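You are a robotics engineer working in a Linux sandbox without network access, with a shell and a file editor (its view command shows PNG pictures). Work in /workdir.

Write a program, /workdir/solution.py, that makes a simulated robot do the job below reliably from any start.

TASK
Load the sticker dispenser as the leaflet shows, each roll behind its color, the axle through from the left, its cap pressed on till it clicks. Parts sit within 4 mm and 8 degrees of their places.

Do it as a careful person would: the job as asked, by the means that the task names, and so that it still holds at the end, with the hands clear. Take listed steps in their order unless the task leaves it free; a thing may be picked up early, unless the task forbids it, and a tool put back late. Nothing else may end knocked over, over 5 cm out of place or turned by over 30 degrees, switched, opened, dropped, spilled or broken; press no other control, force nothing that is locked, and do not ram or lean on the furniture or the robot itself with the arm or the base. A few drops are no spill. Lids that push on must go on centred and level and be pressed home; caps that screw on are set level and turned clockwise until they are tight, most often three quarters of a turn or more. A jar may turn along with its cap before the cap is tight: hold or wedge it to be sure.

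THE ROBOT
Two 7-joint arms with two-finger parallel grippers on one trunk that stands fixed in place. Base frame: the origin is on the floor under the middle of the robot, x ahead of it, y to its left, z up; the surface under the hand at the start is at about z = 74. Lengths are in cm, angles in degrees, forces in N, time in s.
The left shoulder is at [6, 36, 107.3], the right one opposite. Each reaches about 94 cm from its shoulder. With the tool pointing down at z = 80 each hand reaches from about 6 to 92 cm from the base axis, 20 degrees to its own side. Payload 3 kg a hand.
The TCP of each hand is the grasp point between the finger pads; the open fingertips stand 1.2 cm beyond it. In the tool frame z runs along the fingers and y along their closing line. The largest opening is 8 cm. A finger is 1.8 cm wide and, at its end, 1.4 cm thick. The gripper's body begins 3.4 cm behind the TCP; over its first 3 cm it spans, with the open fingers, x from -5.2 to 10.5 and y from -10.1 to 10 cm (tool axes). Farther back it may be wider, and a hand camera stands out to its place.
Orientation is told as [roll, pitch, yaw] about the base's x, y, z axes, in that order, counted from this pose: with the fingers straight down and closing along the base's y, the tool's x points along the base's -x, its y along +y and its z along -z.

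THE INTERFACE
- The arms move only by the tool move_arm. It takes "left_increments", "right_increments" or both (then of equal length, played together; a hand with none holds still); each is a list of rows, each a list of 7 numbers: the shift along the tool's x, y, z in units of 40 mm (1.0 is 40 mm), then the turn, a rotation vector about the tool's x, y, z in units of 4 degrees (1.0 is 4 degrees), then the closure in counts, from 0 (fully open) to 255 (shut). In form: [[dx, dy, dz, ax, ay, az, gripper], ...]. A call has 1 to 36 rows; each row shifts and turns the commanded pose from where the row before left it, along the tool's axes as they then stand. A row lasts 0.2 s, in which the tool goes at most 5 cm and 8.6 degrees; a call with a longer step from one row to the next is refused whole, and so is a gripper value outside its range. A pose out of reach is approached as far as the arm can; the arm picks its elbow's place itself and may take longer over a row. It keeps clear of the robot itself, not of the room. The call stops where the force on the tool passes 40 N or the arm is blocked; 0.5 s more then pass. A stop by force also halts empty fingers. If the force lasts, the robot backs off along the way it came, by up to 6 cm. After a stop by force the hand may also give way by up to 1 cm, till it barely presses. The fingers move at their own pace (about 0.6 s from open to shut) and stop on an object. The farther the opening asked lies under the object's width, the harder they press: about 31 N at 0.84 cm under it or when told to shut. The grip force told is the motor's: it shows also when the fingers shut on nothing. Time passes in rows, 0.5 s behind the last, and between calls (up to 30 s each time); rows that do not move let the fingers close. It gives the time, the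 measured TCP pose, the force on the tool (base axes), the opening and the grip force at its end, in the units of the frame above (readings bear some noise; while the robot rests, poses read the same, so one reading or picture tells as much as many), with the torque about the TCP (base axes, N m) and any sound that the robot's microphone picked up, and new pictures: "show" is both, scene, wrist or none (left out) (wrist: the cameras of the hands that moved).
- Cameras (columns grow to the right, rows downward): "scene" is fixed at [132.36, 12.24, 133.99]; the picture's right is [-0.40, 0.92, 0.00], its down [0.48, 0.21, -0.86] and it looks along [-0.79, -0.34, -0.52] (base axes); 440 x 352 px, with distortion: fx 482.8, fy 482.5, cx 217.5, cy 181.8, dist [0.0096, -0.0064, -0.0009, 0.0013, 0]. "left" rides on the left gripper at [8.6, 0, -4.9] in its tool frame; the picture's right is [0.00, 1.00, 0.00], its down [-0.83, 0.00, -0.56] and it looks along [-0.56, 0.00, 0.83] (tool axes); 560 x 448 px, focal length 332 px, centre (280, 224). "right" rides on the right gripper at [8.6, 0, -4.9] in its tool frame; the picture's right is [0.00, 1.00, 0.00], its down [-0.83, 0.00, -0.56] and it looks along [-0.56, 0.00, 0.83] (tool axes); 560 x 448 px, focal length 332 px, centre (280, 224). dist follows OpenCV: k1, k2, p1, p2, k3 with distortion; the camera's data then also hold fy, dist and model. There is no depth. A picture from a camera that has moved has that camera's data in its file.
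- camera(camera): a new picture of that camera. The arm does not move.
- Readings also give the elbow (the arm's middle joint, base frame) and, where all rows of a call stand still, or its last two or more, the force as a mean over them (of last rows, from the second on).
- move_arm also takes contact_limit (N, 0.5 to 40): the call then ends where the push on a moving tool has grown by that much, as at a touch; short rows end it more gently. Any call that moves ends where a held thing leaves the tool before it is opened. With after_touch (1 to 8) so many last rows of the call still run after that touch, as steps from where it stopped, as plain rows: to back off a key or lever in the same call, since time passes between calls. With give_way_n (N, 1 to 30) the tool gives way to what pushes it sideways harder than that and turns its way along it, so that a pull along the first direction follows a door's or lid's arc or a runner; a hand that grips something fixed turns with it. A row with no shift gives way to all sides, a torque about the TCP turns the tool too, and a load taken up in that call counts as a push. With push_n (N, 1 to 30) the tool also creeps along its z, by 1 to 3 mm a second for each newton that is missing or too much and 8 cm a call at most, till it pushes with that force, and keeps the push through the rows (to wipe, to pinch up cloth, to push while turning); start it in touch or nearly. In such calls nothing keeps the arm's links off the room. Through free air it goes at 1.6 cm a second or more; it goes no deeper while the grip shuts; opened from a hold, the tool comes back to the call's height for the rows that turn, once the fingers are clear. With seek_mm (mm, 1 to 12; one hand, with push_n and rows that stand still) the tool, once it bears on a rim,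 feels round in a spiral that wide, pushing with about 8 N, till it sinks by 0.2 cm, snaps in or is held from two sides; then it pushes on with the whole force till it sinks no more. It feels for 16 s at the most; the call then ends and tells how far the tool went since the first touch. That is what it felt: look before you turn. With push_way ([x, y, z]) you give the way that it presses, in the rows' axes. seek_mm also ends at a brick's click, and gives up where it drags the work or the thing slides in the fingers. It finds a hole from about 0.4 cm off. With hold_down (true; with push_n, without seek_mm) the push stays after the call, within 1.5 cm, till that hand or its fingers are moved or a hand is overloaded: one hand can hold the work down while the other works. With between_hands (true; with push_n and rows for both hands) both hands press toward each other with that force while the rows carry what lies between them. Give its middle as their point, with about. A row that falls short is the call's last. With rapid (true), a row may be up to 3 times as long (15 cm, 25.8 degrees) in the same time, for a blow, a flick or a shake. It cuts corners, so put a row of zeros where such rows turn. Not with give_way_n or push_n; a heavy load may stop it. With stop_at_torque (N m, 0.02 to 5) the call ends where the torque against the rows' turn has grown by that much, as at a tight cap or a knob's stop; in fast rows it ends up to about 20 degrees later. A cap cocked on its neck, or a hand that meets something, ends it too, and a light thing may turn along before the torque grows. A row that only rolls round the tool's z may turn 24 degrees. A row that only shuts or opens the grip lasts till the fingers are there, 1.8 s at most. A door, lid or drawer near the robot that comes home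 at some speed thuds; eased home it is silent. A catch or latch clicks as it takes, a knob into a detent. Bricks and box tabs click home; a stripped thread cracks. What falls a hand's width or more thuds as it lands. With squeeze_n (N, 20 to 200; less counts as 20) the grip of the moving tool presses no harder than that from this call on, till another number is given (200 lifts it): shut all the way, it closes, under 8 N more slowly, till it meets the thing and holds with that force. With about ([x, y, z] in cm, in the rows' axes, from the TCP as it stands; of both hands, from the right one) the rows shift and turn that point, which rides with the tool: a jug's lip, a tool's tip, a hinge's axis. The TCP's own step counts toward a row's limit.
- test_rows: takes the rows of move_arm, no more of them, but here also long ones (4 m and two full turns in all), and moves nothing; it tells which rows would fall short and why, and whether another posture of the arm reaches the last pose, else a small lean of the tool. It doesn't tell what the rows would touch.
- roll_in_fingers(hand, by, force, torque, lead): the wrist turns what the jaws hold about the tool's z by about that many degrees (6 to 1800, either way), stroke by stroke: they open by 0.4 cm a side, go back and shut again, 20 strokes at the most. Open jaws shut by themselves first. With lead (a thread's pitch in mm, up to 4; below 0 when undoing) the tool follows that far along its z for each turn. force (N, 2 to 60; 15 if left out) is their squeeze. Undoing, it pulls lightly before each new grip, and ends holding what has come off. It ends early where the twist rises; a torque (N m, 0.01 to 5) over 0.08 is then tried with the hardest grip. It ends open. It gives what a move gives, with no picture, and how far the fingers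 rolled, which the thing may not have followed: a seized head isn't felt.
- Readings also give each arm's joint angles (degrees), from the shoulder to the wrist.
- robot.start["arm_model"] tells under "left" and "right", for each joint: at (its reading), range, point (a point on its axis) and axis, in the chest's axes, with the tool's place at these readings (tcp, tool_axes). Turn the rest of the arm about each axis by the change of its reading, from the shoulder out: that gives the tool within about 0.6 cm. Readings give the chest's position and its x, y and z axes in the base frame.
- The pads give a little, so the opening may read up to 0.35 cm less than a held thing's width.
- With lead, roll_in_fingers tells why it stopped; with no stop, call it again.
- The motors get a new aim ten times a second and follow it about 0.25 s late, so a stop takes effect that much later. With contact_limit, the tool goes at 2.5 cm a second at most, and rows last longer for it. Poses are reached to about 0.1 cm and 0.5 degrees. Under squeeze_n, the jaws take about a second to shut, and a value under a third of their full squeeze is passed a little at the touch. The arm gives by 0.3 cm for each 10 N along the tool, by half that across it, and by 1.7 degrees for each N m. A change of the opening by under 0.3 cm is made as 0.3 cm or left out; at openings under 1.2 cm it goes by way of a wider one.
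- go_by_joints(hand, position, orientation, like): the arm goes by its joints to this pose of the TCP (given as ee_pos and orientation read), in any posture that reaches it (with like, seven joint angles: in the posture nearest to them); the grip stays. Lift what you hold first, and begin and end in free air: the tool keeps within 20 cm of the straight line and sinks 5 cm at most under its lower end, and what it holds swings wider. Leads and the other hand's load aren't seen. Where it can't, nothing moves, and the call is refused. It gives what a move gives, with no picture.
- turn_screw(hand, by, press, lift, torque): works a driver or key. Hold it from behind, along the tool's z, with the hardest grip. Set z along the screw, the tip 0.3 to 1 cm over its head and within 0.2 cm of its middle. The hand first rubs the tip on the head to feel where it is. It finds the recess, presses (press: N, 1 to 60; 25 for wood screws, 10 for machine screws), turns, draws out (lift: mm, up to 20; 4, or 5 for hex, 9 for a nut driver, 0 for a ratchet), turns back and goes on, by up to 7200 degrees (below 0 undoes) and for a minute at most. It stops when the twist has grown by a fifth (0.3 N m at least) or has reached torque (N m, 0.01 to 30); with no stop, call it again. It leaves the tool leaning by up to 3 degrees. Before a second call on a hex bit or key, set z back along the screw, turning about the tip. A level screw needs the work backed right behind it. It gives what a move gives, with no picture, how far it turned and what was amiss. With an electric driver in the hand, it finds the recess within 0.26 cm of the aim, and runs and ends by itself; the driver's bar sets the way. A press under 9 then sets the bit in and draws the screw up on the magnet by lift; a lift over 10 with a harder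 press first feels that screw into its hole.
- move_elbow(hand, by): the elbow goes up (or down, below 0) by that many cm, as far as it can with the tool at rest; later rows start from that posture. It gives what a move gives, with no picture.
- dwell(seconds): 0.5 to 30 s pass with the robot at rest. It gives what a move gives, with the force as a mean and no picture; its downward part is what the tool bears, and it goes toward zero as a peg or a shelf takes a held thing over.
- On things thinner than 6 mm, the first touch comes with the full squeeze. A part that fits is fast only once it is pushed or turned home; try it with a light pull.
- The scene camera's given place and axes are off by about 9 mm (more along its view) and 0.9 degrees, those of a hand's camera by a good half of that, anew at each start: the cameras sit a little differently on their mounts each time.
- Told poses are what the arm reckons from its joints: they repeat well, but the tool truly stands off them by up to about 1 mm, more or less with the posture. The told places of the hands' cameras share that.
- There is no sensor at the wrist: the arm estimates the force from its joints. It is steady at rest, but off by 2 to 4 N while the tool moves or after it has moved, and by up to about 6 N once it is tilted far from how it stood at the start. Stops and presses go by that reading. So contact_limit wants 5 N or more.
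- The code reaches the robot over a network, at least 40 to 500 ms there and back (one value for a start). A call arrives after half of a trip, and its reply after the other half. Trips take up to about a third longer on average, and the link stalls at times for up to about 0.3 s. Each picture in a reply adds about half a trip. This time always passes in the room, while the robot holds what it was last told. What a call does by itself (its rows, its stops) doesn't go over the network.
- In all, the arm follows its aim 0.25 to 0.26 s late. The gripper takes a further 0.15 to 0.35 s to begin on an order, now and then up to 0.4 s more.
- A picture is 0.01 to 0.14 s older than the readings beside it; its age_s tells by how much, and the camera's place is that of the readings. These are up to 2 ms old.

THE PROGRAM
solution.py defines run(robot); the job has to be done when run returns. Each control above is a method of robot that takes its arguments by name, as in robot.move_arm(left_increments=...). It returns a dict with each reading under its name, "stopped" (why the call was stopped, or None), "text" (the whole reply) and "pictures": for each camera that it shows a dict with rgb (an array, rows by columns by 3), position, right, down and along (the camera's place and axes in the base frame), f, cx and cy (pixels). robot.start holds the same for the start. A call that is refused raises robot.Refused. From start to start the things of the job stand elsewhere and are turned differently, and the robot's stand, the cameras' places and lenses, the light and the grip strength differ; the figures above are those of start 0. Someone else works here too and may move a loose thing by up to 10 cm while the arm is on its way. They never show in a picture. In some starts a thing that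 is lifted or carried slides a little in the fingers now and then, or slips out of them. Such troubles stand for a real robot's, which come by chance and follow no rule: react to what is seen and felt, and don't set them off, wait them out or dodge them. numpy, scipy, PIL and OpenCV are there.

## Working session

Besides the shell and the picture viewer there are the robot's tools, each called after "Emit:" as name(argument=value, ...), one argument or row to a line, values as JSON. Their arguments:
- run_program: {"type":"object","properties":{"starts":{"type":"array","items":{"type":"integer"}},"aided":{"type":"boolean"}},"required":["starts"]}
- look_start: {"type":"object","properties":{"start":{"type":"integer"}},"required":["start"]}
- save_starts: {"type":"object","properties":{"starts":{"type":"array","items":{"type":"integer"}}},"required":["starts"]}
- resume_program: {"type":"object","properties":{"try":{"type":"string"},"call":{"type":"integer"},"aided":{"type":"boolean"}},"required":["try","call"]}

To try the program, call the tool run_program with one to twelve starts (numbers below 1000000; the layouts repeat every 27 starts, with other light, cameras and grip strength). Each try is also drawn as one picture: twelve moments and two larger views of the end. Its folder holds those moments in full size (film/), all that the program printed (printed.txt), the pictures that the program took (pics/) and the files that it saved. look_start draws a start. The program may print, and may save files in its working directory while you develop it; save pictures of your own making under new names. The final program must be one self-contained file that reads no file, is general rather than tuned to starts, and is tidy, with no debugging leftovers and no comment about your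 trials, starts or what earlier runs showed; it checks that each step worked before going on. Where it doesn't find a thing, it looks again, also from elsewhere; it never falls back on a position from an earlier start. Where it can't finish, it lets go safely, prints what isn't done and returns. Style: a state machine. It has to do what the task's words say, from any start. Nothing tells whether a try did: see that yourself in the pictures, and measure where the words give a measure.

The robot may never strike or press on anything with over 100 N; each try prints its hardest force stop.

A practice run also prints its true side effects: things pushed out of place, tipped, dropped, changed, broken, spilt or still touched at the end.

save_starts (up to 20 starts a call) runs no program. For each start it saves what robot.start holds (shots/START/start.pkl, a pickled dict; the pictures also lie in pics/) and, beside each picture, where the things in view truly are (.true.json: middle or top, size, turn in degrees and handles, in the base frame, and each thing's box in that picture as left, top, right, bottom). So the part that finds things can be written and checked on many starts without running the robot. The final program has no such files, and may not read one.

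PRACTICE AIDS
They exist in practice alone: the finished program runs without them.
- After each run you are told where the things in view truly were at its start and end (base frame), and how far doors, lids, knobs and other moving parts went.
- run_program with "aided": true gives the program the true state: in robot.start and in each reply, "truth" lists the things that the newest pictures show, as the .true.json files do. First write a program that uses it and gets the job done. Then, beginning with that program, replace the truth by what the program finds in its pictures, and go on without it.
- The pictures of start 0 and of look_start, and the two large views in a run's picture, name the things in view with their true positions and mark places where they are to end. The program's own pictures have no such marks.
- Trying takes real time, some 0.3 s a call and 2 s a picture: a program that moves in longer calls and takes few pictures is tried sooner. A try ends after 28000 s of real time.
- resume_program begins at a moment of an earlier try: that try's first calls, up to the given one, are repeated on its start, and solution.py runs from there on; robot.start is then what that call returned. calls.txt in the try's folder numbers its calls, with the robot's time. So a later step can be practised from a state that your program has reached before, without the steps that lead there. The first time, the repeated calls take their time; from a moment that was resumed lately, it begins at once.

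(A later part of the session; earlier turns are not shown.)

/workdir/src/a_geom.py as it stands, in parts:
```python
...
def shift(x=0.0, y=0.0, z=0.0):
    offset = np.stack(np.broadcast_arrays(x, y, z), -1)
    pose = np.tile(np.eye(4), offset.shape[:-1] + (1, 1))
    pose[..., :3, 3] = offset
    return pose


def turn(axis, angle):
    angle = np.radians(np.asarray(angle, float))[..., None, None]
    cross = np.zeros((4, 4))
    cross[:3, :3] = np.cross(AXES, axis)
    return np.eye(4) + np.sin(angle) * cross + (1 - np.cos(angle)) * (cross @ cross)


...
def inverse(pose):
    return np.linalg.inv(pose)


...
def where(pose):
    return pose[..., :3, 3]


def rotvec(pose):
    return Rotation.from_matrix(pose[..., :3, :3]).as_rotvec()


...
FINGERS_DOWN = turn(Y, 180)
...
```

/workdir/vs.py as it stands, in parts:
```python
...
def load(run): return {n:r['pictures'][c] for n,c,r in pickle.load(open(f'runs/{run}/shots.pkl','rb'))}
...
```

View /workdir/v/a.png

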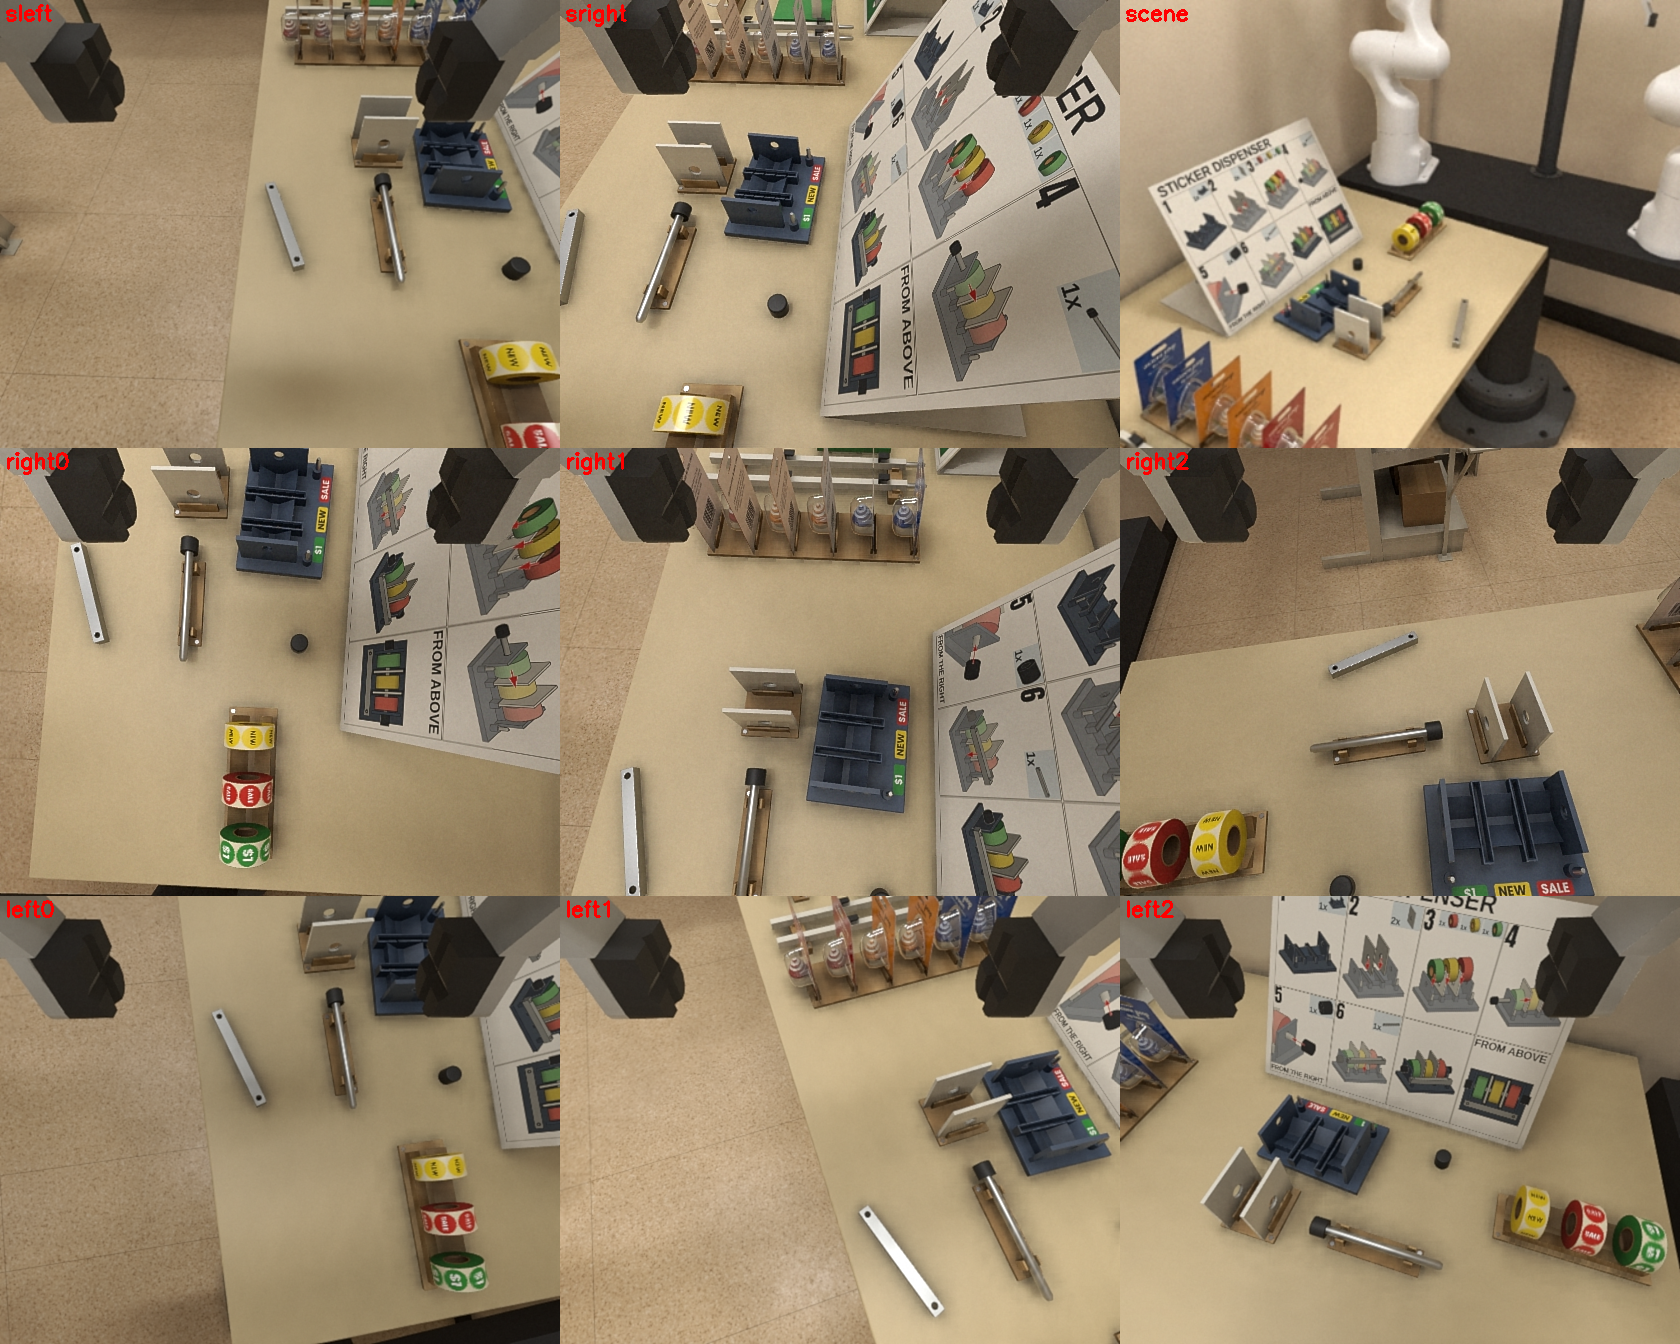

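Emit:
run_program(
  starts=[112,113,114,115,116,117,118,119],
  aided=true,
)

```text
start 112: the program ran to its end; ended at 21 s after 19 calls; force stops 0; side effects: none; picture: runs/014_start112/film.png
truly, at the start (base frame, cm): dispenser frame middle [55.5, -35.4, 77.0], turned -19.0 degrees; green sticker roll middle [32.1, -25.9, 77.7], turned -41.0 degrees; yellow sticker roll middle [44.0, -27.3, 77.7], turned -42.0 degrees; red sticker roll middle [38.0, -26.6, 77.7], turned -40.0 degrees; spacer plate middle [77.9, -23.2, 78.3], turned 173.0 degrees; spacer plate middle [73.5, -22.7, 78.3], turned 173.0 degrees; dispenser axle middle [60.8, -20.6, 76.3], turned -97.0 degrees; guide bar middle [76.1, -39.8, 74.7], turned -14.0 degrees; axle cap middle [55.2, -10.9, 75.0], turned 111.0 degrees; leaflet middle [51.2, -54.1, 87.3], turned 175.0 degrees
truly, at the end (base frame, cm): dispenser frame middle [55.5, -35.4, 77.0], turned -19.0 degrees; green sticker roll middle [32.1, -25.9, 77.7], turned -41.0 degrees; yellow sticker roll middle [44.0, -27.3, 77.7], turned -42.0 degrees; red sticker roll middle [38.0, -26.6, 77.7], turned -40.0 degrees; spacer plate middle [77.9, -23.2, 78.3], turned 173.0 degrees; spacer plate middle [73.5, -22.7, 78.3], turned 173.0 degrees; dispenser axle middle [60.8, -20.6, 76.3], turned -97.0 degrees; guide bar middle [76.1, -39.8, 74.7], turned -14.0 degrees; axle cap middle [55.2, -10.9, 75.0], turned 111.0 degrees

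start 113: the program ran to its end; ended at 25 s after 19 calls; force stops 0; side effects: none; picture: runs/014_start113/film.png
truly, at the start (base frame, cm): dispenser frame middle [62.1, -21.3, 77.0], turned -113.0 degrees; green sticker roll middle [38.9, -15.6, 77.7], turned -38.0 degrees; yellow sticker roll middle [50.9, -16.4, 77.7], turned -38.0 degrees; red sticker roll middle [44.9, -16.0, 77.7], turned -37.0 degrees; spacer plate middle [84.5, -10.4, 78.3], turned 177.0 degrees; spacer plate middle [80.1, -10.1, 78.3], turned 177.0 degrees; dispenser axle middle [67.3, -8.7, 76.3], turned -93.0 degrees; guide bar middle [60.3, 1.3, 74.7], turned -128.0 degrees; axle cap middle [53.2, -7.7, 75.0], turned 167.0 degrees; leaflet middle [68.5, -45.2, 87.3], turned 176.0 degrees
truly, at the end (base frame, cm): dispenser frame middle [62.1, -21.3, 77.0], turned -113.0 degrees; green sticker roll middle [38.9, -15.6, 77.7], turned -38.0 degrees; yellow sticker roll middle [50.9, -16.4, 77.7], turned -38.0 degrees; red sticker roll middle [44.9, -16.0, 77.7], turned -37.0 degrees; spacer plate middle [84.5, -10.4, 78.3], turned 177.0 degrees; spacer plate middle [80.1, -10.1, 78.3], turned 177.0 degrees; dispenser axle middle [67.3, -8.7, 76.3], turned -93.0 degrees; guide bar middle [60.3, 1.3, 74.7], turned -128.0 degrees; axle cap middle [53.2, -7.7, 75.0], turned 167.0 degrees

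start 114: the program ran to its end; ended at 31 s after 19 calls; force stops 0; side effects: none; picture: runs/014_start114/film.png
truly, at the start (base frame, cm): dispenser frame middle [63.1, -24.6, 77.0], turned 26.0 degrees; green sticker roll middle [32.5, -22.4, 77.7], turned -29.0 degrees; yellow sticker roll middle [44.5, -21.3, 77.7], turned -30.0 degrees; red sticker roll middle [38.5, -21.8, 77.7], turned -28.0 degrees; spacer plate middle [76.8, -10.2, 78.3], turned -175.0 degrees; spacer plate middle [72.3, -10.6, 78.3], turned -175.0 degrees; dispenser axle middle [59.5, -11.2, 76.3], turned -85.0 degrees; guide bar middle [66.4, 1.5, 74.7], turned 6.0 degrees; axle cap middle [52.2, -0.7, 75.0], turned 92.0 degrees; leaflet middle [62.6, -45.9, 87.3], turned -177.0 degrees
truly, at the end (base frame, cm): dispenser frame middle [63.1, -24.6, 77.0], turned 26.0 degrees; green sticker roll middle [32.5, -22.4, 77.7], turned -29.0 degrees; yellow sticker roll middle [44.5, -21.3, 77.7], turned -30.0 degrees; red sticker roll middle [38.5, -21.8, 77.7], turned -28.0 degrees; spacer plate middle [76.8, -10.2, 78.3], turned -175.0 degrees; spacer plate middle [72.3, -10.6, 78.3], turned -175.0 degrees; dispenser axle middle [59.5, -11.2, 76.3], turned -85.0 degrees; guide bar middle [66.4, 1.5, 74.7], turned 6.0 degrees; axle cap middle [52.2, -0.7, 75.0], turned 92.0 degrees

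start 115: the program ran to its end; ended at 25 s after 19 calls; force stops 0; side effects: none; picture: runs/014_start115/film.png
truly, at the start (base frame, cm): dispenser frame middle [55.1, -23.3, 77.0], turned 175.0 degrees; green sticker roll middle [29.9, -17.8, 77.7], turned -38.0 degrees; yellow sticker roll middle [41.9, -18.5, 77.7], turned -39.0 degrees; red sticker roll middle [35.9, -18.1, 77.7], turned -37.0 degrees; spacer plate middle [75.6, -12.6, 78.3], turned 176.0 degrees; spacer plate middle [71.1, -12.3, 78.3], turned 176.0 degrees; dispenser axle middle [58.4, -10.9, 76.3], turned -94.0 degrees; guide bar middle [49.1, -1.6, 74.7], turned -40.0 degrees; axle cap middle [46.7, -9.2, 75.0], turned 62.0 degrees; leaflet middle [46.8, -42.9, 87.3], turned 169.0 degrees
truly, at the end (base frame, cm): dispenser frame middle [55.1, -23.3, 77.0], turned 175.0 degrees; green sticker roll middle [29.9, -17.8, 77.7], turned -38.0 degrees; yellow sticker roll middle [41.9, -18.5, 77.7], turned -39.0 degrees; red sticker roll middle [35.9, -18.1, 77.7], turned -37.0 degrees; spacer plate middle [75.6, -12.6, 78.3], turned 176.0 degrees; spacer plate middle [71.1, -12.3, 78.3], turned 176.0 degrees; dispenser axle middle [58.4, -10.9, 76.3], turned -94.0 degrees; guide bar middle [49.1, -1.6, 74.7], turned -40.0 degrees; axle cap middle [46.7, -9.2, 75.0], turned 62.0 degrees

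start 116: the program ran to its end; ended at 28 s after 19 calls; force stops 0; side effects: none; picture: runs/014_start116/film.png
truly, at the start (base frame, cm): dispenser frame middle [56.7, -16.8, 77.0], turned -92.0 degrees; green sticker roll middle [32.2, -15.5, 77.7], turned -31.0 degrees; yellow sticker roll middle [44.2, -14.6, 77.7], turned -31.0 degrees; red sticker roll middle [38.2, -15.0, 77.7], turned -29.0 degrees; spacer plate middle [76.7, -4.2, 78.3], turned -176.0 degrees; spacer plate middle [72.3, -4.5, 78.3], turned -176.0 degrees; dispenser axle middle [59.4, -4.8, 76.3], turned -86.0 degrees; guide bar middle [48.8, 4.0, 74.7], turned 172.0 degrees; axle cap middle [36.0, -2.1, 75.0], turned -59.0 degrees; leaflet middle [61.7, -39.5, 87.3], turned -178.0 degrees
truly, at the end (base frame, cm): dispenser frame middle [56.7, -16.8, 77.0], turned -92.0 degrees; green sticker roll middle [32.2, -15.5, 77.7], turned -31.0 degrees; yellow sticker roll middle [44.2, -14.6, 77.7], turned -31.0 degrees; red sticker roll middle [38.2, -15.0, 77.7], turned -29.0 degrees; spacer plate middle [76.7, -4.2, 78.3], turned -176.0 degrees; spacer plate middle [72.3, -4.5, 78.3], turned -176.0 degrees; dispenser axle middle [59.4, -4.8, 76.3], turned -86.0 degrees; guide bar middle [48.8, 4.0, 74.7], turned 172.0 degrees; axle cap middle [36.0, -2.1, 75.0], turned -59.0 degrees

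start 117: the program ran to its end; ended at 25 s after 19 calls; force stops 0; side effects: none; picture: runs/014_start117/film.png
truly, at the start (base frame, cm): dispenser frame middle [75.2, -26.0, 77.0], turned -92.0 degrees; green sticker roll middle [33.3, -21.4, 77.7], turned -34.0 degrees; yellow sticker roll middle [45.3, -21.1, 77.7], turned -34.0 degrees; red sticker roll middle [39.3, -21.2, 77.7], turned -33.0 degrees; spacer plate middle [78.4, -12.5, 78.3], turned -179.0 degrees; spacer plate middle [73.9, -12.6, 78.3], turned -179.0 degrees; dispenser axle middle [61.1, -12.2, 76.3], turned -89.0 degrees; guide bar middle [87.1, -8.5, 74.7], turned -19.0 degrees; axle cap middle [46.4, -12.7, 75.0], turned -44.0 degrees; leaflet middle [64.8, -46.9, 87.3], turned -179.0 degrees
truly, at the end (base frame, cm): dispenser frame middle [75.2, -26.0, 77.0], turned -92.0 degrees; green sticker roll middle [33.3, -21.4, 77.7], turned -34.0 degrees; yellow sticker roll middle [45.3, -21.1, 77.7], turned -34.0 degrees; red sticker roll middle [39.3, -21.2, 77.7], turned -33.0 degrees; spacer plate middle [78.4, -12.5, 78.3], turned -179.0 degrees; spacer plate middle [73.9, -12.6, 78.3], turned -179.0 degrees; dispenser axle middle [61.1, -12.2, 76.3], turned -89.0 degrees; guide bar middle [87.1, -8.5, 74.7], turned -19.0 degrees; axle cap middle [46.4, -12.7, 75.0], turned -44.0 degrees

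start 118: the program ran to its end; ended at 24 s after 19 calls; force stops 0; side effects: none; picture: runs/014_start118/film.png
truly, at the start (base frame, cm): dispenser frame middle [65.1, -11.0, 77.0], turned 101.0 degrees; green sticker roll middle [33.6, -11.2, 77.7], turned -30.0 degrees; yellow sticker roll middle [45.6, -10.2, 77.7], turned -30.0 degrees; red sticker roll middle [39.6, -10.7, 77.7], turned -29.0 degrees; spacer plate middle [78.0, 0.8, 78.3], turned -175.0 degrees; spacer plate middle [73.5, 0.4, 78.3], turned -175.0 degrees; dispenser axle middle [60.7, -0.2, 76.3], turned -85.0 degrees; guide bar middle [46.2, 9.4, 74.7], turned -40.0 degrees; axle cap middle [39.0, 1.3, 75.0], turned 88.0 degrees; leaflet middle [62.8, -33.1, 87.3], turned -173.0 degrees
truly, at the end (base frame, cm): dispenser frame middle [65.1, -11.0, 77.0], turned 101.0 degrees; green sticker roll middle [33.6, -11.2, 77.7], turned -30.0 degrees; yellow sticker roll middle [45.6, -10.2, 77.7], turned -30.0 degrees; red sticker roll middle [39.6, -10.7, 77.7], turned -29.0 degrees; spacer plate middle [78.0, 0.8, 78.3], turned -175.0 degrees; spacer plate middle [73.5, 0.4, 78.3], turned -175.0 degrees; dispenser axle middle [60.7, -0.2, 76.3], turned -85.0 degrees; guide bar middle [46.2, 9.4, 74.7], turned -40.0 degrees; axle cap middle [39.0, 1.3, 75.0], turned 88.0 degrees

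start 119: the program ran to its end; ended at 24 s after 19 calls; force stops 0; side effects: none; picture: runs/014_start119/film.png
truly, at the start (base frame, cm): dispenser frame middle [70.8, -18.8, 77.0], turned 4.0 degrees; green sticker roll middle [41.7, -13.0, 77.7], turned -34.0 degrees; yellow sticker roll middle [53.7, -12.7, 77.7], turned -34.0 degrees; red sticker roll middle [47.7, -12.9, 77.7], turned -33.0 degrees; spacer plate middle [86.7, -4.0, 78.3], turned -179.0 degrees; spacer plate middle [82.2, -4.1, 78.3], turned -179.0 degrees; dispenser axle middle [69.4, -3.8, 76.3], turned -89.0 degrees; guide bar middle [43.6, -1.7, 74.7], turned -176.0 degrees; axle cap middle [63.9, 4.9, 75.0], turned 70.0 degrees; leaflet middle [65.5, -38.8, 87.3], turned 179.0 degrees
truly, at the end (base frame, cm): dispenser frame middle [70.8, -18.8, 77.0], turned 4.0 degrees; green sticker roll middle [41.7, -13.0, 77.7], turned -34.0 degrees; yellow sticker roll middle [53.7, -12.7, 77.7], turned -34.0 degrees; red sticker roll middle [47.7, -12.9, 77.7], turned -33.0 degrees; spacer plate middle [86.7, -4.0, 78.3], turned -179.0 degrees; spacer plate middle [82.2, -4.1, 78.3], turned -179.0 degrees; dispenser axle middle [69.4, -3.8, 76.3], turned -89.0 degrees; guide bar middle [43.6, -1.7, 74.7], turned -176.0 degrees; axle cap middle [63.9, 4.9, 75.0], turned 70.0 degrees
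```

Emit:
run_program(
  starts=[120,121,122,123,124,125,126],
  aided=true,
)

```text
start 120: the program ran to its end; ended at 25 s after 19 calls; force stops 0; side effects: none; picture: runs/015_start120/film.png
truly, at the start (base frame, cm): dispenser frame middle [78.5, -20.3, 77.0], turned -13.0 degrees; green sticker roll middle [37.6, -16.7, 77.7], turned -32.0 degrees; yellow sticker roll middle [49.6, -16.1, 77.7], turned -32.0 degrees; red sticker roll middle [43.6, -16.4, 77.7], turned -31.0 degrees; spacer plate middle [82.3, -6.4, 78.3], turned -177.0 degrees; spacer plate middle [77.9, -6.6, 78.3], turned -177.0 degrees; dispenser axle middle [65.0, -6.7, 76.3], turned -87.0 degrees; guide bar middle [56.7, 3.2, 74.7], turned 72.0 degrees; axle cap middle [58.8, -17.5, 75.0], turned -151.0 degrees; leaflet middle [64.8, -41.0, 87.3], turned -177.0 degrees
truly, at the end (base frame, cm): dispenser frame middle [78.5, -20.3, 77.0], turned -13.0 degrees; green sticker roll middle [37.6, -16.7, 77.7], turned -32.0 degrees; yellow sticker roll middle [49.6, -16.1, 77.7], turned -32.0 degrees; red sticker roll middle [43.6, -16.4, 77.7], turned -31.0 degrees; spacer plate middle [82.3, -6.4, 78.3], turned -177.0 degrees; spacer plate middle [77.9, -6.6, 78.3], turned -177.0 degrees; dispenser axle middle [65.0, -6.7, 76.3], turned -87.0 degrees; guide bar middle [56.7, 3.2, 74.7], turned 72.0 degrees; axle cap middle [58.8, -17.5, 75.0], turned -151.0 degrees

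start 121: the program ran to its end; ended at 25 s after 19 calls; force stops 0; side effects: none; picture: runs/015_start121/film.png
truly, at the start (base frame, cm): dispenser frame middle [59.0, -15.1, 77.0], turned -2.0 degrees; green sticker roll middle [28.9, -13.5, 77.7], turned -33.0 degrees; yellow sticker roll middle [40.9, -13.1, 77.7], turned -33.0 degrees; red sticker roll middle [34.9, -13.3, 77.7], turned -32.0 degrees; spacer plate middle [73.8, -3.9, 78.3], turned -178.0 degrees; spacer plate middle [69.4, -4.0, 78.3], turned -178.0 degrees; dispenser axle middle [56.5, -3.9, 76.3], turned -88.0 degrees; guide bar middle [69.6, 6.2, 74.7], turned -160.0 degrees; axle cap middle [49.2, 6.2, 75.0], turned -59.0 degrees; leaflet middle [62.3, -38.5, 87.3], turned -178.0 degrees
truly, at the end (base frame, cm): dispenser frame middle [59.0, -15.1, 77.0], turned -2.0 degrees; green sticker roll middle [28.9, -13.5, 77.7], turned -33.0 degrees; yellow sticker roll middle [40.9, -13.1, 77.7], turned -33.0 degrees; red sticker roll middle [34.9, -13.3, 77.7], turned -32.0 degrees; spacer plate middle [73.8, -3.9, 78.3], turned -178.0 degrees; spacer plate middle [69.4, -4.0, 78.3], turned -178.0 degrees; dispenser axle middle [56.5, -3.9, 76.3], turned -88.0 degrees; guide bar middle [69.6, 6.2, 74.7], turned -160.0 degrees; axle cap middle [49.2, 6.2, 75.0], turned -59.0 degrees

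start 122: the program ran to its end; ended at 31 s after 19 calls; force stops 0; side effects: none; picture: runs/015_start122/film.png
truly, at the start (base frame, cm): dispenser frame middle [61.1, -22.1, 77.0], turned 15.0 degrees; green sticker roll middle [31.2, -15.6, 77.7], turned -36.0 degrees; yellow sticker roll middle [43.2, -15.9, 77.7], turned -36.0 degrees; red sticker roll middle [37.2, -15.8, 77.7], turned -35.0 degrees; spacer plate middle [76.6, -8.6, 78.3], turned 179.0 degrees; spacer plate middle [72.1, -8.5, 78.3], turned 179.0 degrees; dispenser axle middle [59.4, -7.6, 76.3], turned -91.0 degrees; guide bar middle [35.0, -6.1, 74.7], turned -32.0 degrees; axle cap middle [44.0, -2.4, 75.0], turned 106.0 degrees; leaflet middle [55.8, -41.7, 87.3], turned 177.0 degrees
truly, at the end (base frame, cm): dispenser frame middle [61.1, -22.1, 77.0], turned 15.0 degrees; green sticker roll middle [31.2, -15.6, 77.7], turned -36.0 degrees; yellow sticker roll middle [43.2, -15.9, 77.7], turned -36.0 degrees; red sticker roll middle [37.2, -15.8, 77.7], turned -35.0 degrees; spacer plate middle [76.6, -8.6, 78.3], turned 179.0 degrees; spacer plate middle [72.1, -8.5, 78.3], turned 179.0 degrees; dispenser axle middle [59.4, -7.6, 76.3], turned -91.0 degrees; guide bar middle [35.0, -6.1, 74.7], turned -32.0 degrees; axle cap middle [44.0, -2.4, 75.0], turned 106.0 degrees

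start 123: the program ran to its end; ended at 23 s after 19 calls; force stops 0; side effects: none; picture: runs/015_start123/film.png
truly, at the start (base frame, cm): dispenser frame middle [58.9, -23.0, 77.0], turned -109.0 degrees; green sticker roll middle [28.8, -16.5, 77.7], turned -38.0 degrees; yellow sticker roll middle [40.8, -17.2, 77.7], turned -38.0 degrees; red sticker roll middle [34.8, -16.9, 77.7], turned -37.0 degrees; spacer plate middle [74.4, -11.0, 78.3], turned 177.0 degrees; spacer plate middle [69.9, -10.7, 78.3], turned 177.0 degrees; dispenser axle middle [57.2, -9.4, 76.3], turned -93.0 degrees; guide bar middle [46.3, -5.6, 74.7], turned -88.0 degrees; axle cap middle [52.5, -3.1, 75.0], turned 57.0 degrees; leaflet middle [52.4, -44.2, 87.3], turned 178.0 degrees
truly, at the end (base frame, cm): dispenser frame middle [58.9, -23.0, 77.0], turned -109.0 degrees; green sticker roll middle [28.8, -16.5, 77.7], turned -38.0 degrees; yellow sticker roll middle [40.8, -17.2, 77.7], turned -38.0 degrees; red sticker roll middle [34.8, -16.9, 77.7], turned -37.0 degrees; spacer plate middle [74.4, -11.0, 78.3], turned 177.0 degrees; spacer plate middle [69.9, -10.7, 78.3], turned 177.0 degrees; dispenser axle middle [57.2, -9.4, 76.3], turned -93.0 degrees; guide bar middle [46.3, -5.6, 74.7], turned -88.0 degrees; axle cap middle [52.5, -3.1, 75.0], turned 57.0 degrees

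start 124: the program ran to its end; ended at 22 s after 19 calls; force stops 0; side effects: none; picture: runs/015_start124/film.png
truly, at the start (base frame, cm): dispenser frame middle [63.6, -17.9, 77.0], turned -65.0 degrees; green sticker roll middle [32.6, -16.2, 77.7], turned -31.0 degrees; yellow sticker roll middle [44.6, -15.5, 77.7], turned -31.0 degrees; red sticker roll middle [38.6, -15.9, 77.7], turned -30.0 degrees; spacer plate middle [77.3, -5.4, 78.3], turned -176.0 degrees; spacer plate middle [72.8, -5.7, 78.3], turned -176.0 degrees; dispenser axle middle [60.0, -5.9, 76.3], turned -86.0 degrees; guide bar middle [61.5, 4.7, 74.7], turned -85.0 degrees; axle cap middle [51.2, 2.7, 75.0], turned 109.0 degrees; leaflet middle [61.2, -41.0, 87.3], turned -179.0 degrees
truly, at the end (base frame, cm): dispenser frame middle [63.6, -17.9, 77.0], turned -65.0 degrees; green sticker roll middle [32.6, -16.2, 77.7], turned -31.0 degrees; yellow sticker roll middle [44.6, -15.5, 77.7], turned -31.0 degrees; red sticker roll middle [38.6, -15.9, 77.7], turned -30.0 degrees; spacer plate middle [77.3, -5.4, 78.3], turned -176.0 degrees; spacer plate middle [72.8, -5.7, 78.3], turned -176.0 degrees; dispenser axle middle [60.0, -5.9, 76.3], turned -86.0 degrees; guide bar middle [61.5, 4.7, 74.7], turned -85.0 degrees; axle cap middle [51.2, 2.7, 75.0], turned 109.0 degrees

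start 125: the program ran to its end; ended at 21 s after 19 calls; force stops 0; side effects: none; picture: runs/015_start125/film.png
truly, at the start (base frame, cm): dispenser frame middle [78.8, -5.8, 77.0], turned 43.0 degrees; green sticker roll middle [52.5, -20.6, 77.7], turned 3.0 degrees; yellow sticker roll middle [61.9, -13.2, 77.7], turned 3.0 degrees; red sticker roll middle [57.2, -16.9, 77.7], turned 4.0 degrees; spacer plate middle [83.1, 13.6, 78.3], turned -142.0 degrees; spacer plate middle [79.6, 10.8, 78.3], turned -142.0 degrees; dispenser axle middle [69.2, 3.4, 76.3], turned -52.0 degrees; guide bar middle [54.7, 6.2, 74.7], turned -164.0 degrees; axle cap middle [55.2, -2.7, 75.0], turned 22.0 degrees; leaflet middle [86.2, -24.7, 87.3], turned -138.0 degrees
truly, at the end (base frame, cm): dispenser frame middle [78.8, -5.8, 77.0], turned 43.0 degrees; green sticker roll middle [52.5, -20.6, 77.7], turned 3.0 degrees; yellow sticker roll middle [61.9, -13.2, 77.7], turned 3.0 degrees; red sticker roll middle [57.2, -16.9, 77.7], turned 4.0 degrees; spacer plate middle [83.1, 13.6, 78.3], turned -142.0 degrees; spacer plate middle [79.6, 10.8, 78.3], turned -142.0 degrees; dispenser axle middle [69.2, 3.4, 76.3], turned -52.0 degrees; guide bar middle [54.7, 6.2, 74.7], turned -164.0 degrees; axle cap middle [55.2, -2.7, 75.0], turned 22.0 degrees

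start 126: the program ran to its end; ended at 24 s after 19 calls; force stops 0; side effects: none; picture: runs/015_start126/film.png
truly, at the start (base frame, cm): dispenser frame middle [69.1, -12.5, 77.0], turned -143.0 degrees; green sticker roll middle [40.8, -10.5, 77.7], turned -30.0 degrees; yellow sticker roll middle [52.7, -9.4, 77.7], turned -30.0 degrees; red sticker roll middle [46.8, -10.0, 77.7], turned -29.0 degrees; spacer plate middle [85.1, 1.5, 78.3], turned -175.0 degrees; spacer plate middle [80.7, 1.1, 78.3], turned -175.0 degrees; dispenser axle middle [67.9, 0.6, 76.3], turned -85.0 degrees; guide bar middle [67.9, 12.2, 74.7], turned -102.0 degrees; axle cap middle [50.9, 2.4, 75.0], turned 99.0 degrees; leaflet middle [68.2, -33.6, 87.3], turned -176.0 degrees
truly, at the end (base frame, cm): dispenser frame middle [69.1, -12.5, 77.0], turned -143.0 degrees; green sticker roll middle [40.8, -10.5, 77.7], turned -30.0 degrees; yellow sticker roll middle [52.7, -9.4, 77.7], turned -30.0 degrees; red sticker roll middle [46.8, -10.0, 77.7], turned -29.0 degrees; spacer plate middle [85.1, 1.5, 78.3], turned -175.0 degrees; spacer plate middle [80.7, 1.1, 78.3], turned -175.0 degrees; dispenser axle middle [67.9, 0.6, 76.3], turned -85.0 degrees; guide bar middle [67.9, 12.2, 74.7], turned -102.0 degrees; axle cap middle [50.9, 2.4, 75.0], turned 99.0 degrees
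```

```bash
cd /workdir; cat > sv.py <<'E'
import glob,pickle,cv2,numpy as np
RUNS={int(p.split('start')[1].split('/')[0]):p for p in glob.glob('runs/01[345]_start*/shots.pkl')}
def shots(i): return {n:(c,r) for n,c,r in pickle.load(open(RUNS[i],'rb'))}
def truth(i):
    T={}
    for n,(c,r) in shots(i).items():
        for t in r['truth']: T[(t['name'],tuple(t['centre']))]=t
    return list(T.values())
def sheet(ims,cols,out):
    h=max(i.shape[0] for i in ims);w=max(i.shape[1] for i in ims)
    ims=[cv2.copyMakeBorder(i,0,h-i.shape[0],0,w-i.shape[1],0) for i in ims]
    while len(ims)%cols: ims.append(ims[0]*0)
    cv2.imwrite(out,np.vstack([np.hstack(ims[i:i+cols]) for i in range(0,len(ims),cols)]))
E
python -c "
from sv import *
ims=[]
for i in sorted(RUNS):
    c,r=shots(i)['left2'];im=cv2.resize(r['pictures'][c]['rgb'][::-1,::-1,::-1],None,fx=.56,fy=.56,interpolation=cv2.INTER_AREA);cv2.putText(im,str(i),(5,20),0,.6,(0,0,255),2);ims.append(im)
sheet(ims,6,'v/a.png')
"
```

```text
(no output)
```

View /workdir/v/a.png

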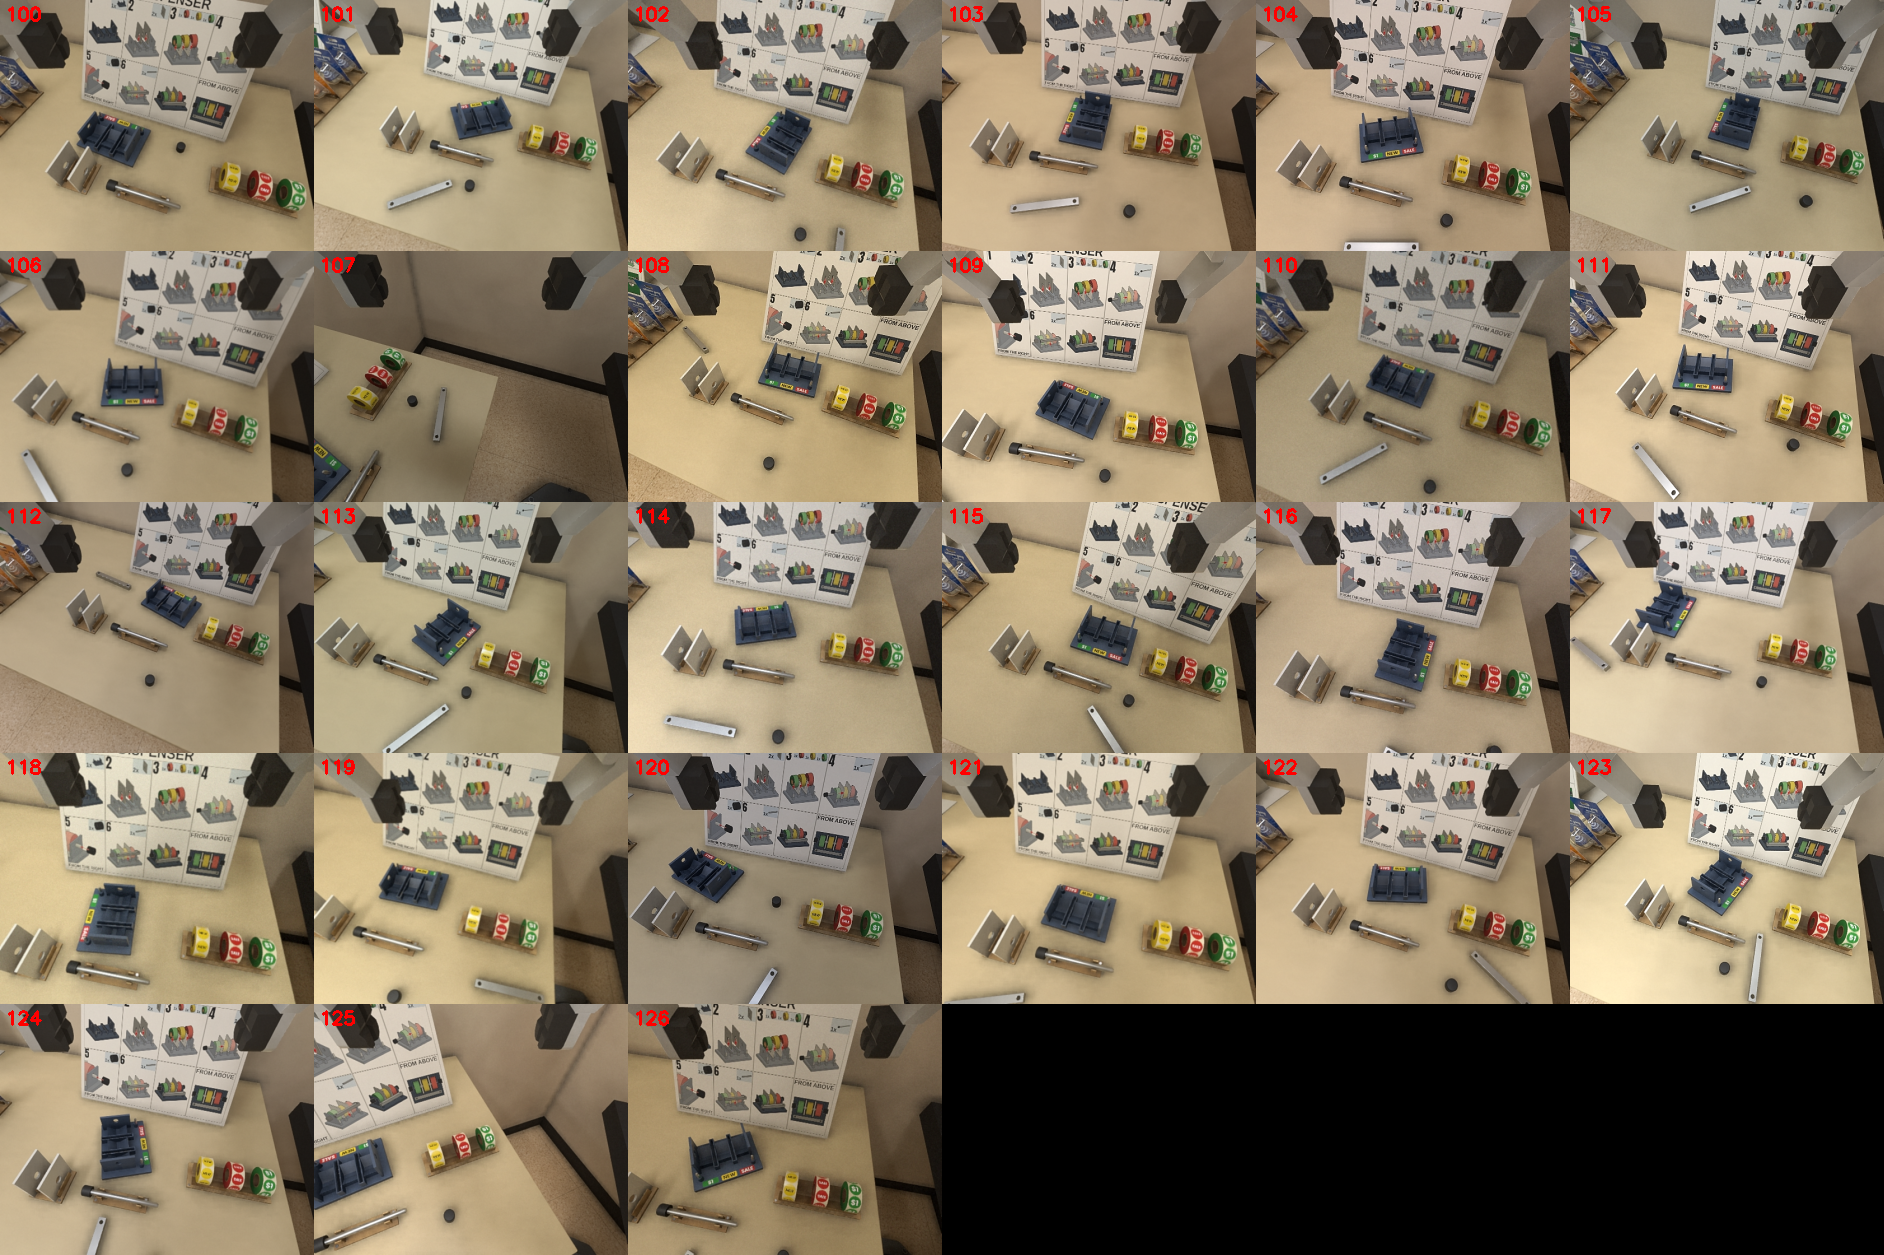

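```bash
cd /workdir; python -c "
from sv import *
exec(open('src/a_geom.py').read())
np.set_printoptions(suppress=True,precision=2,linewidth=200)
for i in sorted(RUNS):
    S=shots(i);o=[]
    for h in ('left','right'):
        c,r=S[h+'1'];p=r['pictures'][c]
        T=shift(*r[h+'_ee_pos']);T[:3,:3]=Rotation.from_euler('xyz',r[h+'_orientation'],degrees=True).as_matrix()@FINGERS_DOWN[:3,:3]
        C=shift(*p['position']);C[:3,:3]=np.c_[p['right'],p['down'],p['along']]
        M=inverse(T)@C
        N=turn(Y,-34.26)@turn(Z,90)
        o+=[where(M),np.degrees(rotvec(inverse(N)@M)),p['f'],p['cx'],p['cy'],p.get('dist')]
    print(i,*o, S['scene'][1]['pictures']['scene']['position'])
"
```

```text
100 [ 8.55 -0.17 -4.78] [0.   0.03 0.07] 332.4 280.0 224.0 None [ 8.68  0.06 -4.79] [0.11 0.06 0.07] 332.4 280.0 224.0 None [142.58  36.01 149.75]
101 [ 8.59 -0.21 -4.68] [-0.02  0.16  0.11] 332.4 280.0 224.0 None [ 8.68  0.03 -4.82] [-0.07  0.13  0.1 ] 332.4 280.0 224.0 None [114.72  -5.23 139.48]
102 [ 8.48 -0.22 -4.71] [0.07 0.07 0.04] 332.4 280.0 224.0 None [ 8.68  0.04 -4.87] [-0.03  0.02  0.09] 332.4 280.0 224.0 None [141.36  23.63 161.31]
103 [ 8.49 -0.16 -4.76] [ 0.11  0.05 -0.04] 332.4 280.0 224.0 None [ 8.65  0.02 -4.82] [ 0.03  0.01 -0.01] 332.4 280.0 224.0 None [107.42  30.77 133.59]
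104 [ 8.53 -0.15 -4.74] [ 0.01  0.06 -0.02] 332.4 280.0 224.0 None [ 8.68  0.05 -4.84] [-0.08 -0.03  0.02] 332.4 280.0 224.0 None [  3.82  14.76 150.32]
105 [ 8.49 -0.13 -4.74] [ 0.03  0.07 -0.01] 332.4 280.0 224.0 None [ 8.69  0.03 -4.85] [0.08 0.09 0.  ] 332.4 280.0 224.0 None [103.86  13.36 142.04]
106 [ 8.52 -0.14 -4.75] [-0.05 -0.06  0.11] 332.4 280.0 224.0 None [ 8.66  0.04 -4.84] [-0.02 -0.01  0.06] 332.4 280.0 224.0 None [103.18  11.3  155.82]
107 [ 8.52 -0.13 -4.7 ] [0.04 0.02 0.  ] 332.4 280.0 224.0 None [ 8.71 -0.   -4.87] [ 0.07 -0.02  0.05] 332.4 280.0 224.0 None [ 47.42 -63.24 134.43]
108 [ 8.51 -0.12 -4.77] [-0.01  0.05  0.01] 332.4 280.0 224.0 None [ 8.64  0.01 -4.82] [-0.01  0.04 -0.02] 332.4 280.0 224.0 None [ -7.05   3.67 135.  ]
109 [ 8.42 -0.15 -4.72] [-0.1   0.08 -0.  ] 332.4 280.0 224.0 None [ 8.73  0.05 -4.86] [-0.    0.07 -0.01] 332.4 280.0 224.0 None [135.26  55.48 154.46]
110 [ 8.53 -0.15 -4.75] [0.09 0.02 0.01] 332.4 280.0 224.0 None [ 8.63  0.01 -4.81] [-0.    0.08 -0.02] 332.4 280.0 224.0 None [124.38  12.65 176.58]
111 [ 8.51 -0.14 -4.74] [-0.03 -0.01  0.01] 332.4 280.0 224.0 None [ 8.68  0.02 -4.84] [-0.08 -0.05 -0.06] 332.4 280.0 224.0 None [  0.29  12.6  146.97]
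112 [ 8.51 -0.14 -4.72] [-0.    0.1  -0.04] 332.4 280.0 224.0 None [ 8.66  0.06 -4.82] [ 0.1   0.03 -0.03] 332.4 280.0 224.0 None [120.92   8.97 132.55]
113 [ 8.5  -0.13 -4.74] [0.05 0.04 0.02] 332.4 280.0 224.0 None [ 8.67  0.04 -4.79] [-0.01 -0.   -0.02] 332.4 280.0 224.0 None [149.95  34.03 155.36]
114 [ 8.55 -0.12 -4.74] [ 0.06 -0.11  0.04] 332.4 280.0 224.0 None [ 8.68  0.04 -4.84] [ 0.06 -0.06  0.09] 332.4 280.0 224.0 None [134.28  35.   160.84]
115 [ 8.51 -0.14 -4.76] [ 0.08 -0.07 -0.06] 332.4 280.0 224.0 None [ 8.68  0.06 -4.84] [ 0.04 -0.05 -0.08] 332.4 280.0 224.0 None [101.38   8.85 155.23]
116 [ 8.51 -0.14 -4.78] [ 0.14 -0.05 -0.09] 332.4 280.0 224.0 None [ 8.64  0.04 -4.9 ] [ 0.09 -0.   -0.04] 332.4 280.0 224.0 None [ 11.11  19.63 154.15]
117 [ 8.51 -0.16 -4.75] [ 0.1   0.02 -0.04] 332.4 280.0 224.0 None [ 8.72  0.03 -4.85] [0.02 0.06 0.03] 332.4 280.0 224.0 None [107.98  36.37 135.05]
118 [ 8.5  -0.17 -4.76] [-0.07  0.05  0.1 ] 332.4 280.0 224.0 None [ 8.65  0.01 -4.79] [0.02 0.01 0.08] 332.4 280.0 224.0 None [ 99.6   31.45 147.74]
119 [ 8.52 -0.13 -4.76] [ 0.1  -0.04  0.03] 332.4 280.0 224.0 None [ 8.64  0.04 -4.9 ] [ 0.02 -0.02  0.02] 332.4 280.0 224.0 None [108.84  36.93 143.28]
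120 [ 8.54 -0.13 -4.75] [-0.05 -0.   -0.  ] 332.4 280.0 224.0 None [ 8.7   0.05 -4.85] [-0.05 -0.02 -0.09] 332.4 280.0 224.0 None [118.39  32.88 131.24]
121 [ 8.54 -0.14 -4.74] [-0.02  0.    0.03] 332.4 280.0 224.0 None [ 8.66  0.03 -4.79] [ 0.02 -0.01  0.05] 332.4 280.0 224.0 None [ 93.79  38.04 147.82]
122 [ 8.51 -0.11 -4.7 ] [ 0.09  0.05 -0.1 ] 332.4 280.0 224.0 None [ 8.67  0.01 -4.85] [0.05 0.04 0.04] 332.4 280.0 224.0 None [117.15  30.67 179.07]
123 [ 8.53 -0.14 -4.76] [-0.05  0.04 -0.01] 332.4 280.0 224.0 None [ 8.73  0.02 -4.86] [-0.08  0.04  0.06] 332.4 280.0 224.0 None [  9.03  16.07 154.72]
124 [ 8.54 -0.14 -4.79] [-0.04  0.05  0.01] 332.4 280.0 224.0 None [ 8.67  0.02 -4.82] [-0.08  0.03  0.02] 332.4 280.0 224.0 None [107.76  34.74 134.14]
125 [ 8.5  -0.22 -4.71] [-0.03 -0.1   0.08] 332.4 280.0 224.0 None [ 8.64 -0.01 -4.81] [-0.02 -0.1   0.06] 332.4 280.0 224.0 None [ 19.    -6.33 154.49]
126 [ 8.49 -0.12 -4.78] [ 0.14  0.08 -0.07] 332.4 280.0 224.0 None [ 8.69  0.04 -4.83] [ 0.06  0.13 -0.  ] 332.4 280.0 224.0 None [ 96.44  40.86 150.7 ]
```

```bash
cd /workdir; python -c "
from sv import *
ims=[]
for i,n in ((100,'right2'),(109,'left1'),(110,'left0'),(115,'right1')):
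    c,r=shots(i)[n];im=r['pictures'][c]['rgb'][::-1,::-1,::-1][:150]
    im=(255*(im/255.)**.55).astype(np.uint8)
    ims.append(cv2.resize(im,None,fx=3,fy=3,interpolation=cv2.INTER_CUBIC))
sheet(ims,1,'v/a.png')
"; cat hand.py | head -50
```

```text
from rect import *
import rect as RR
S=pickle.load(open('runs/006_start0/shots.pkl','rb'))
D={}
for n,c,r in S:
    p=r['pictures'][c]
    V[n]=dict(rgb=p['rgb'],R=np.array([p['right'],p['down'],p['along']]).T,p=np.array(p['position']));D[n]=(np.array(r['right_ee_pos']),ori2R(r['right_orientation'])@R0)
# axes shown: x=-tool x, y, z=-tool z
grid([rect('h1',*D['h1'],(0,2),0,[-12,7,-2,16],42,.8),rect('h1',*D['h1'],(0,2),10,[-12,7,-2,16],42,.8),rect('h1b',*D['h1b'],(0,2),0,[-12,7,-2,22],32,.8),rect('h1b',*D['h1b'],(0,2),10,[-12,7,-2,22],32,.8)],2,'v/a.png')
grid([rect('h0b',*D['h0b'],(1,2),1,[-11,11,-2,12],70,.8),rect('h2b',*D['h2b'],(1,2),-.9,[-11,11,-2,12],70,.8)],1,'v/b.png')
```

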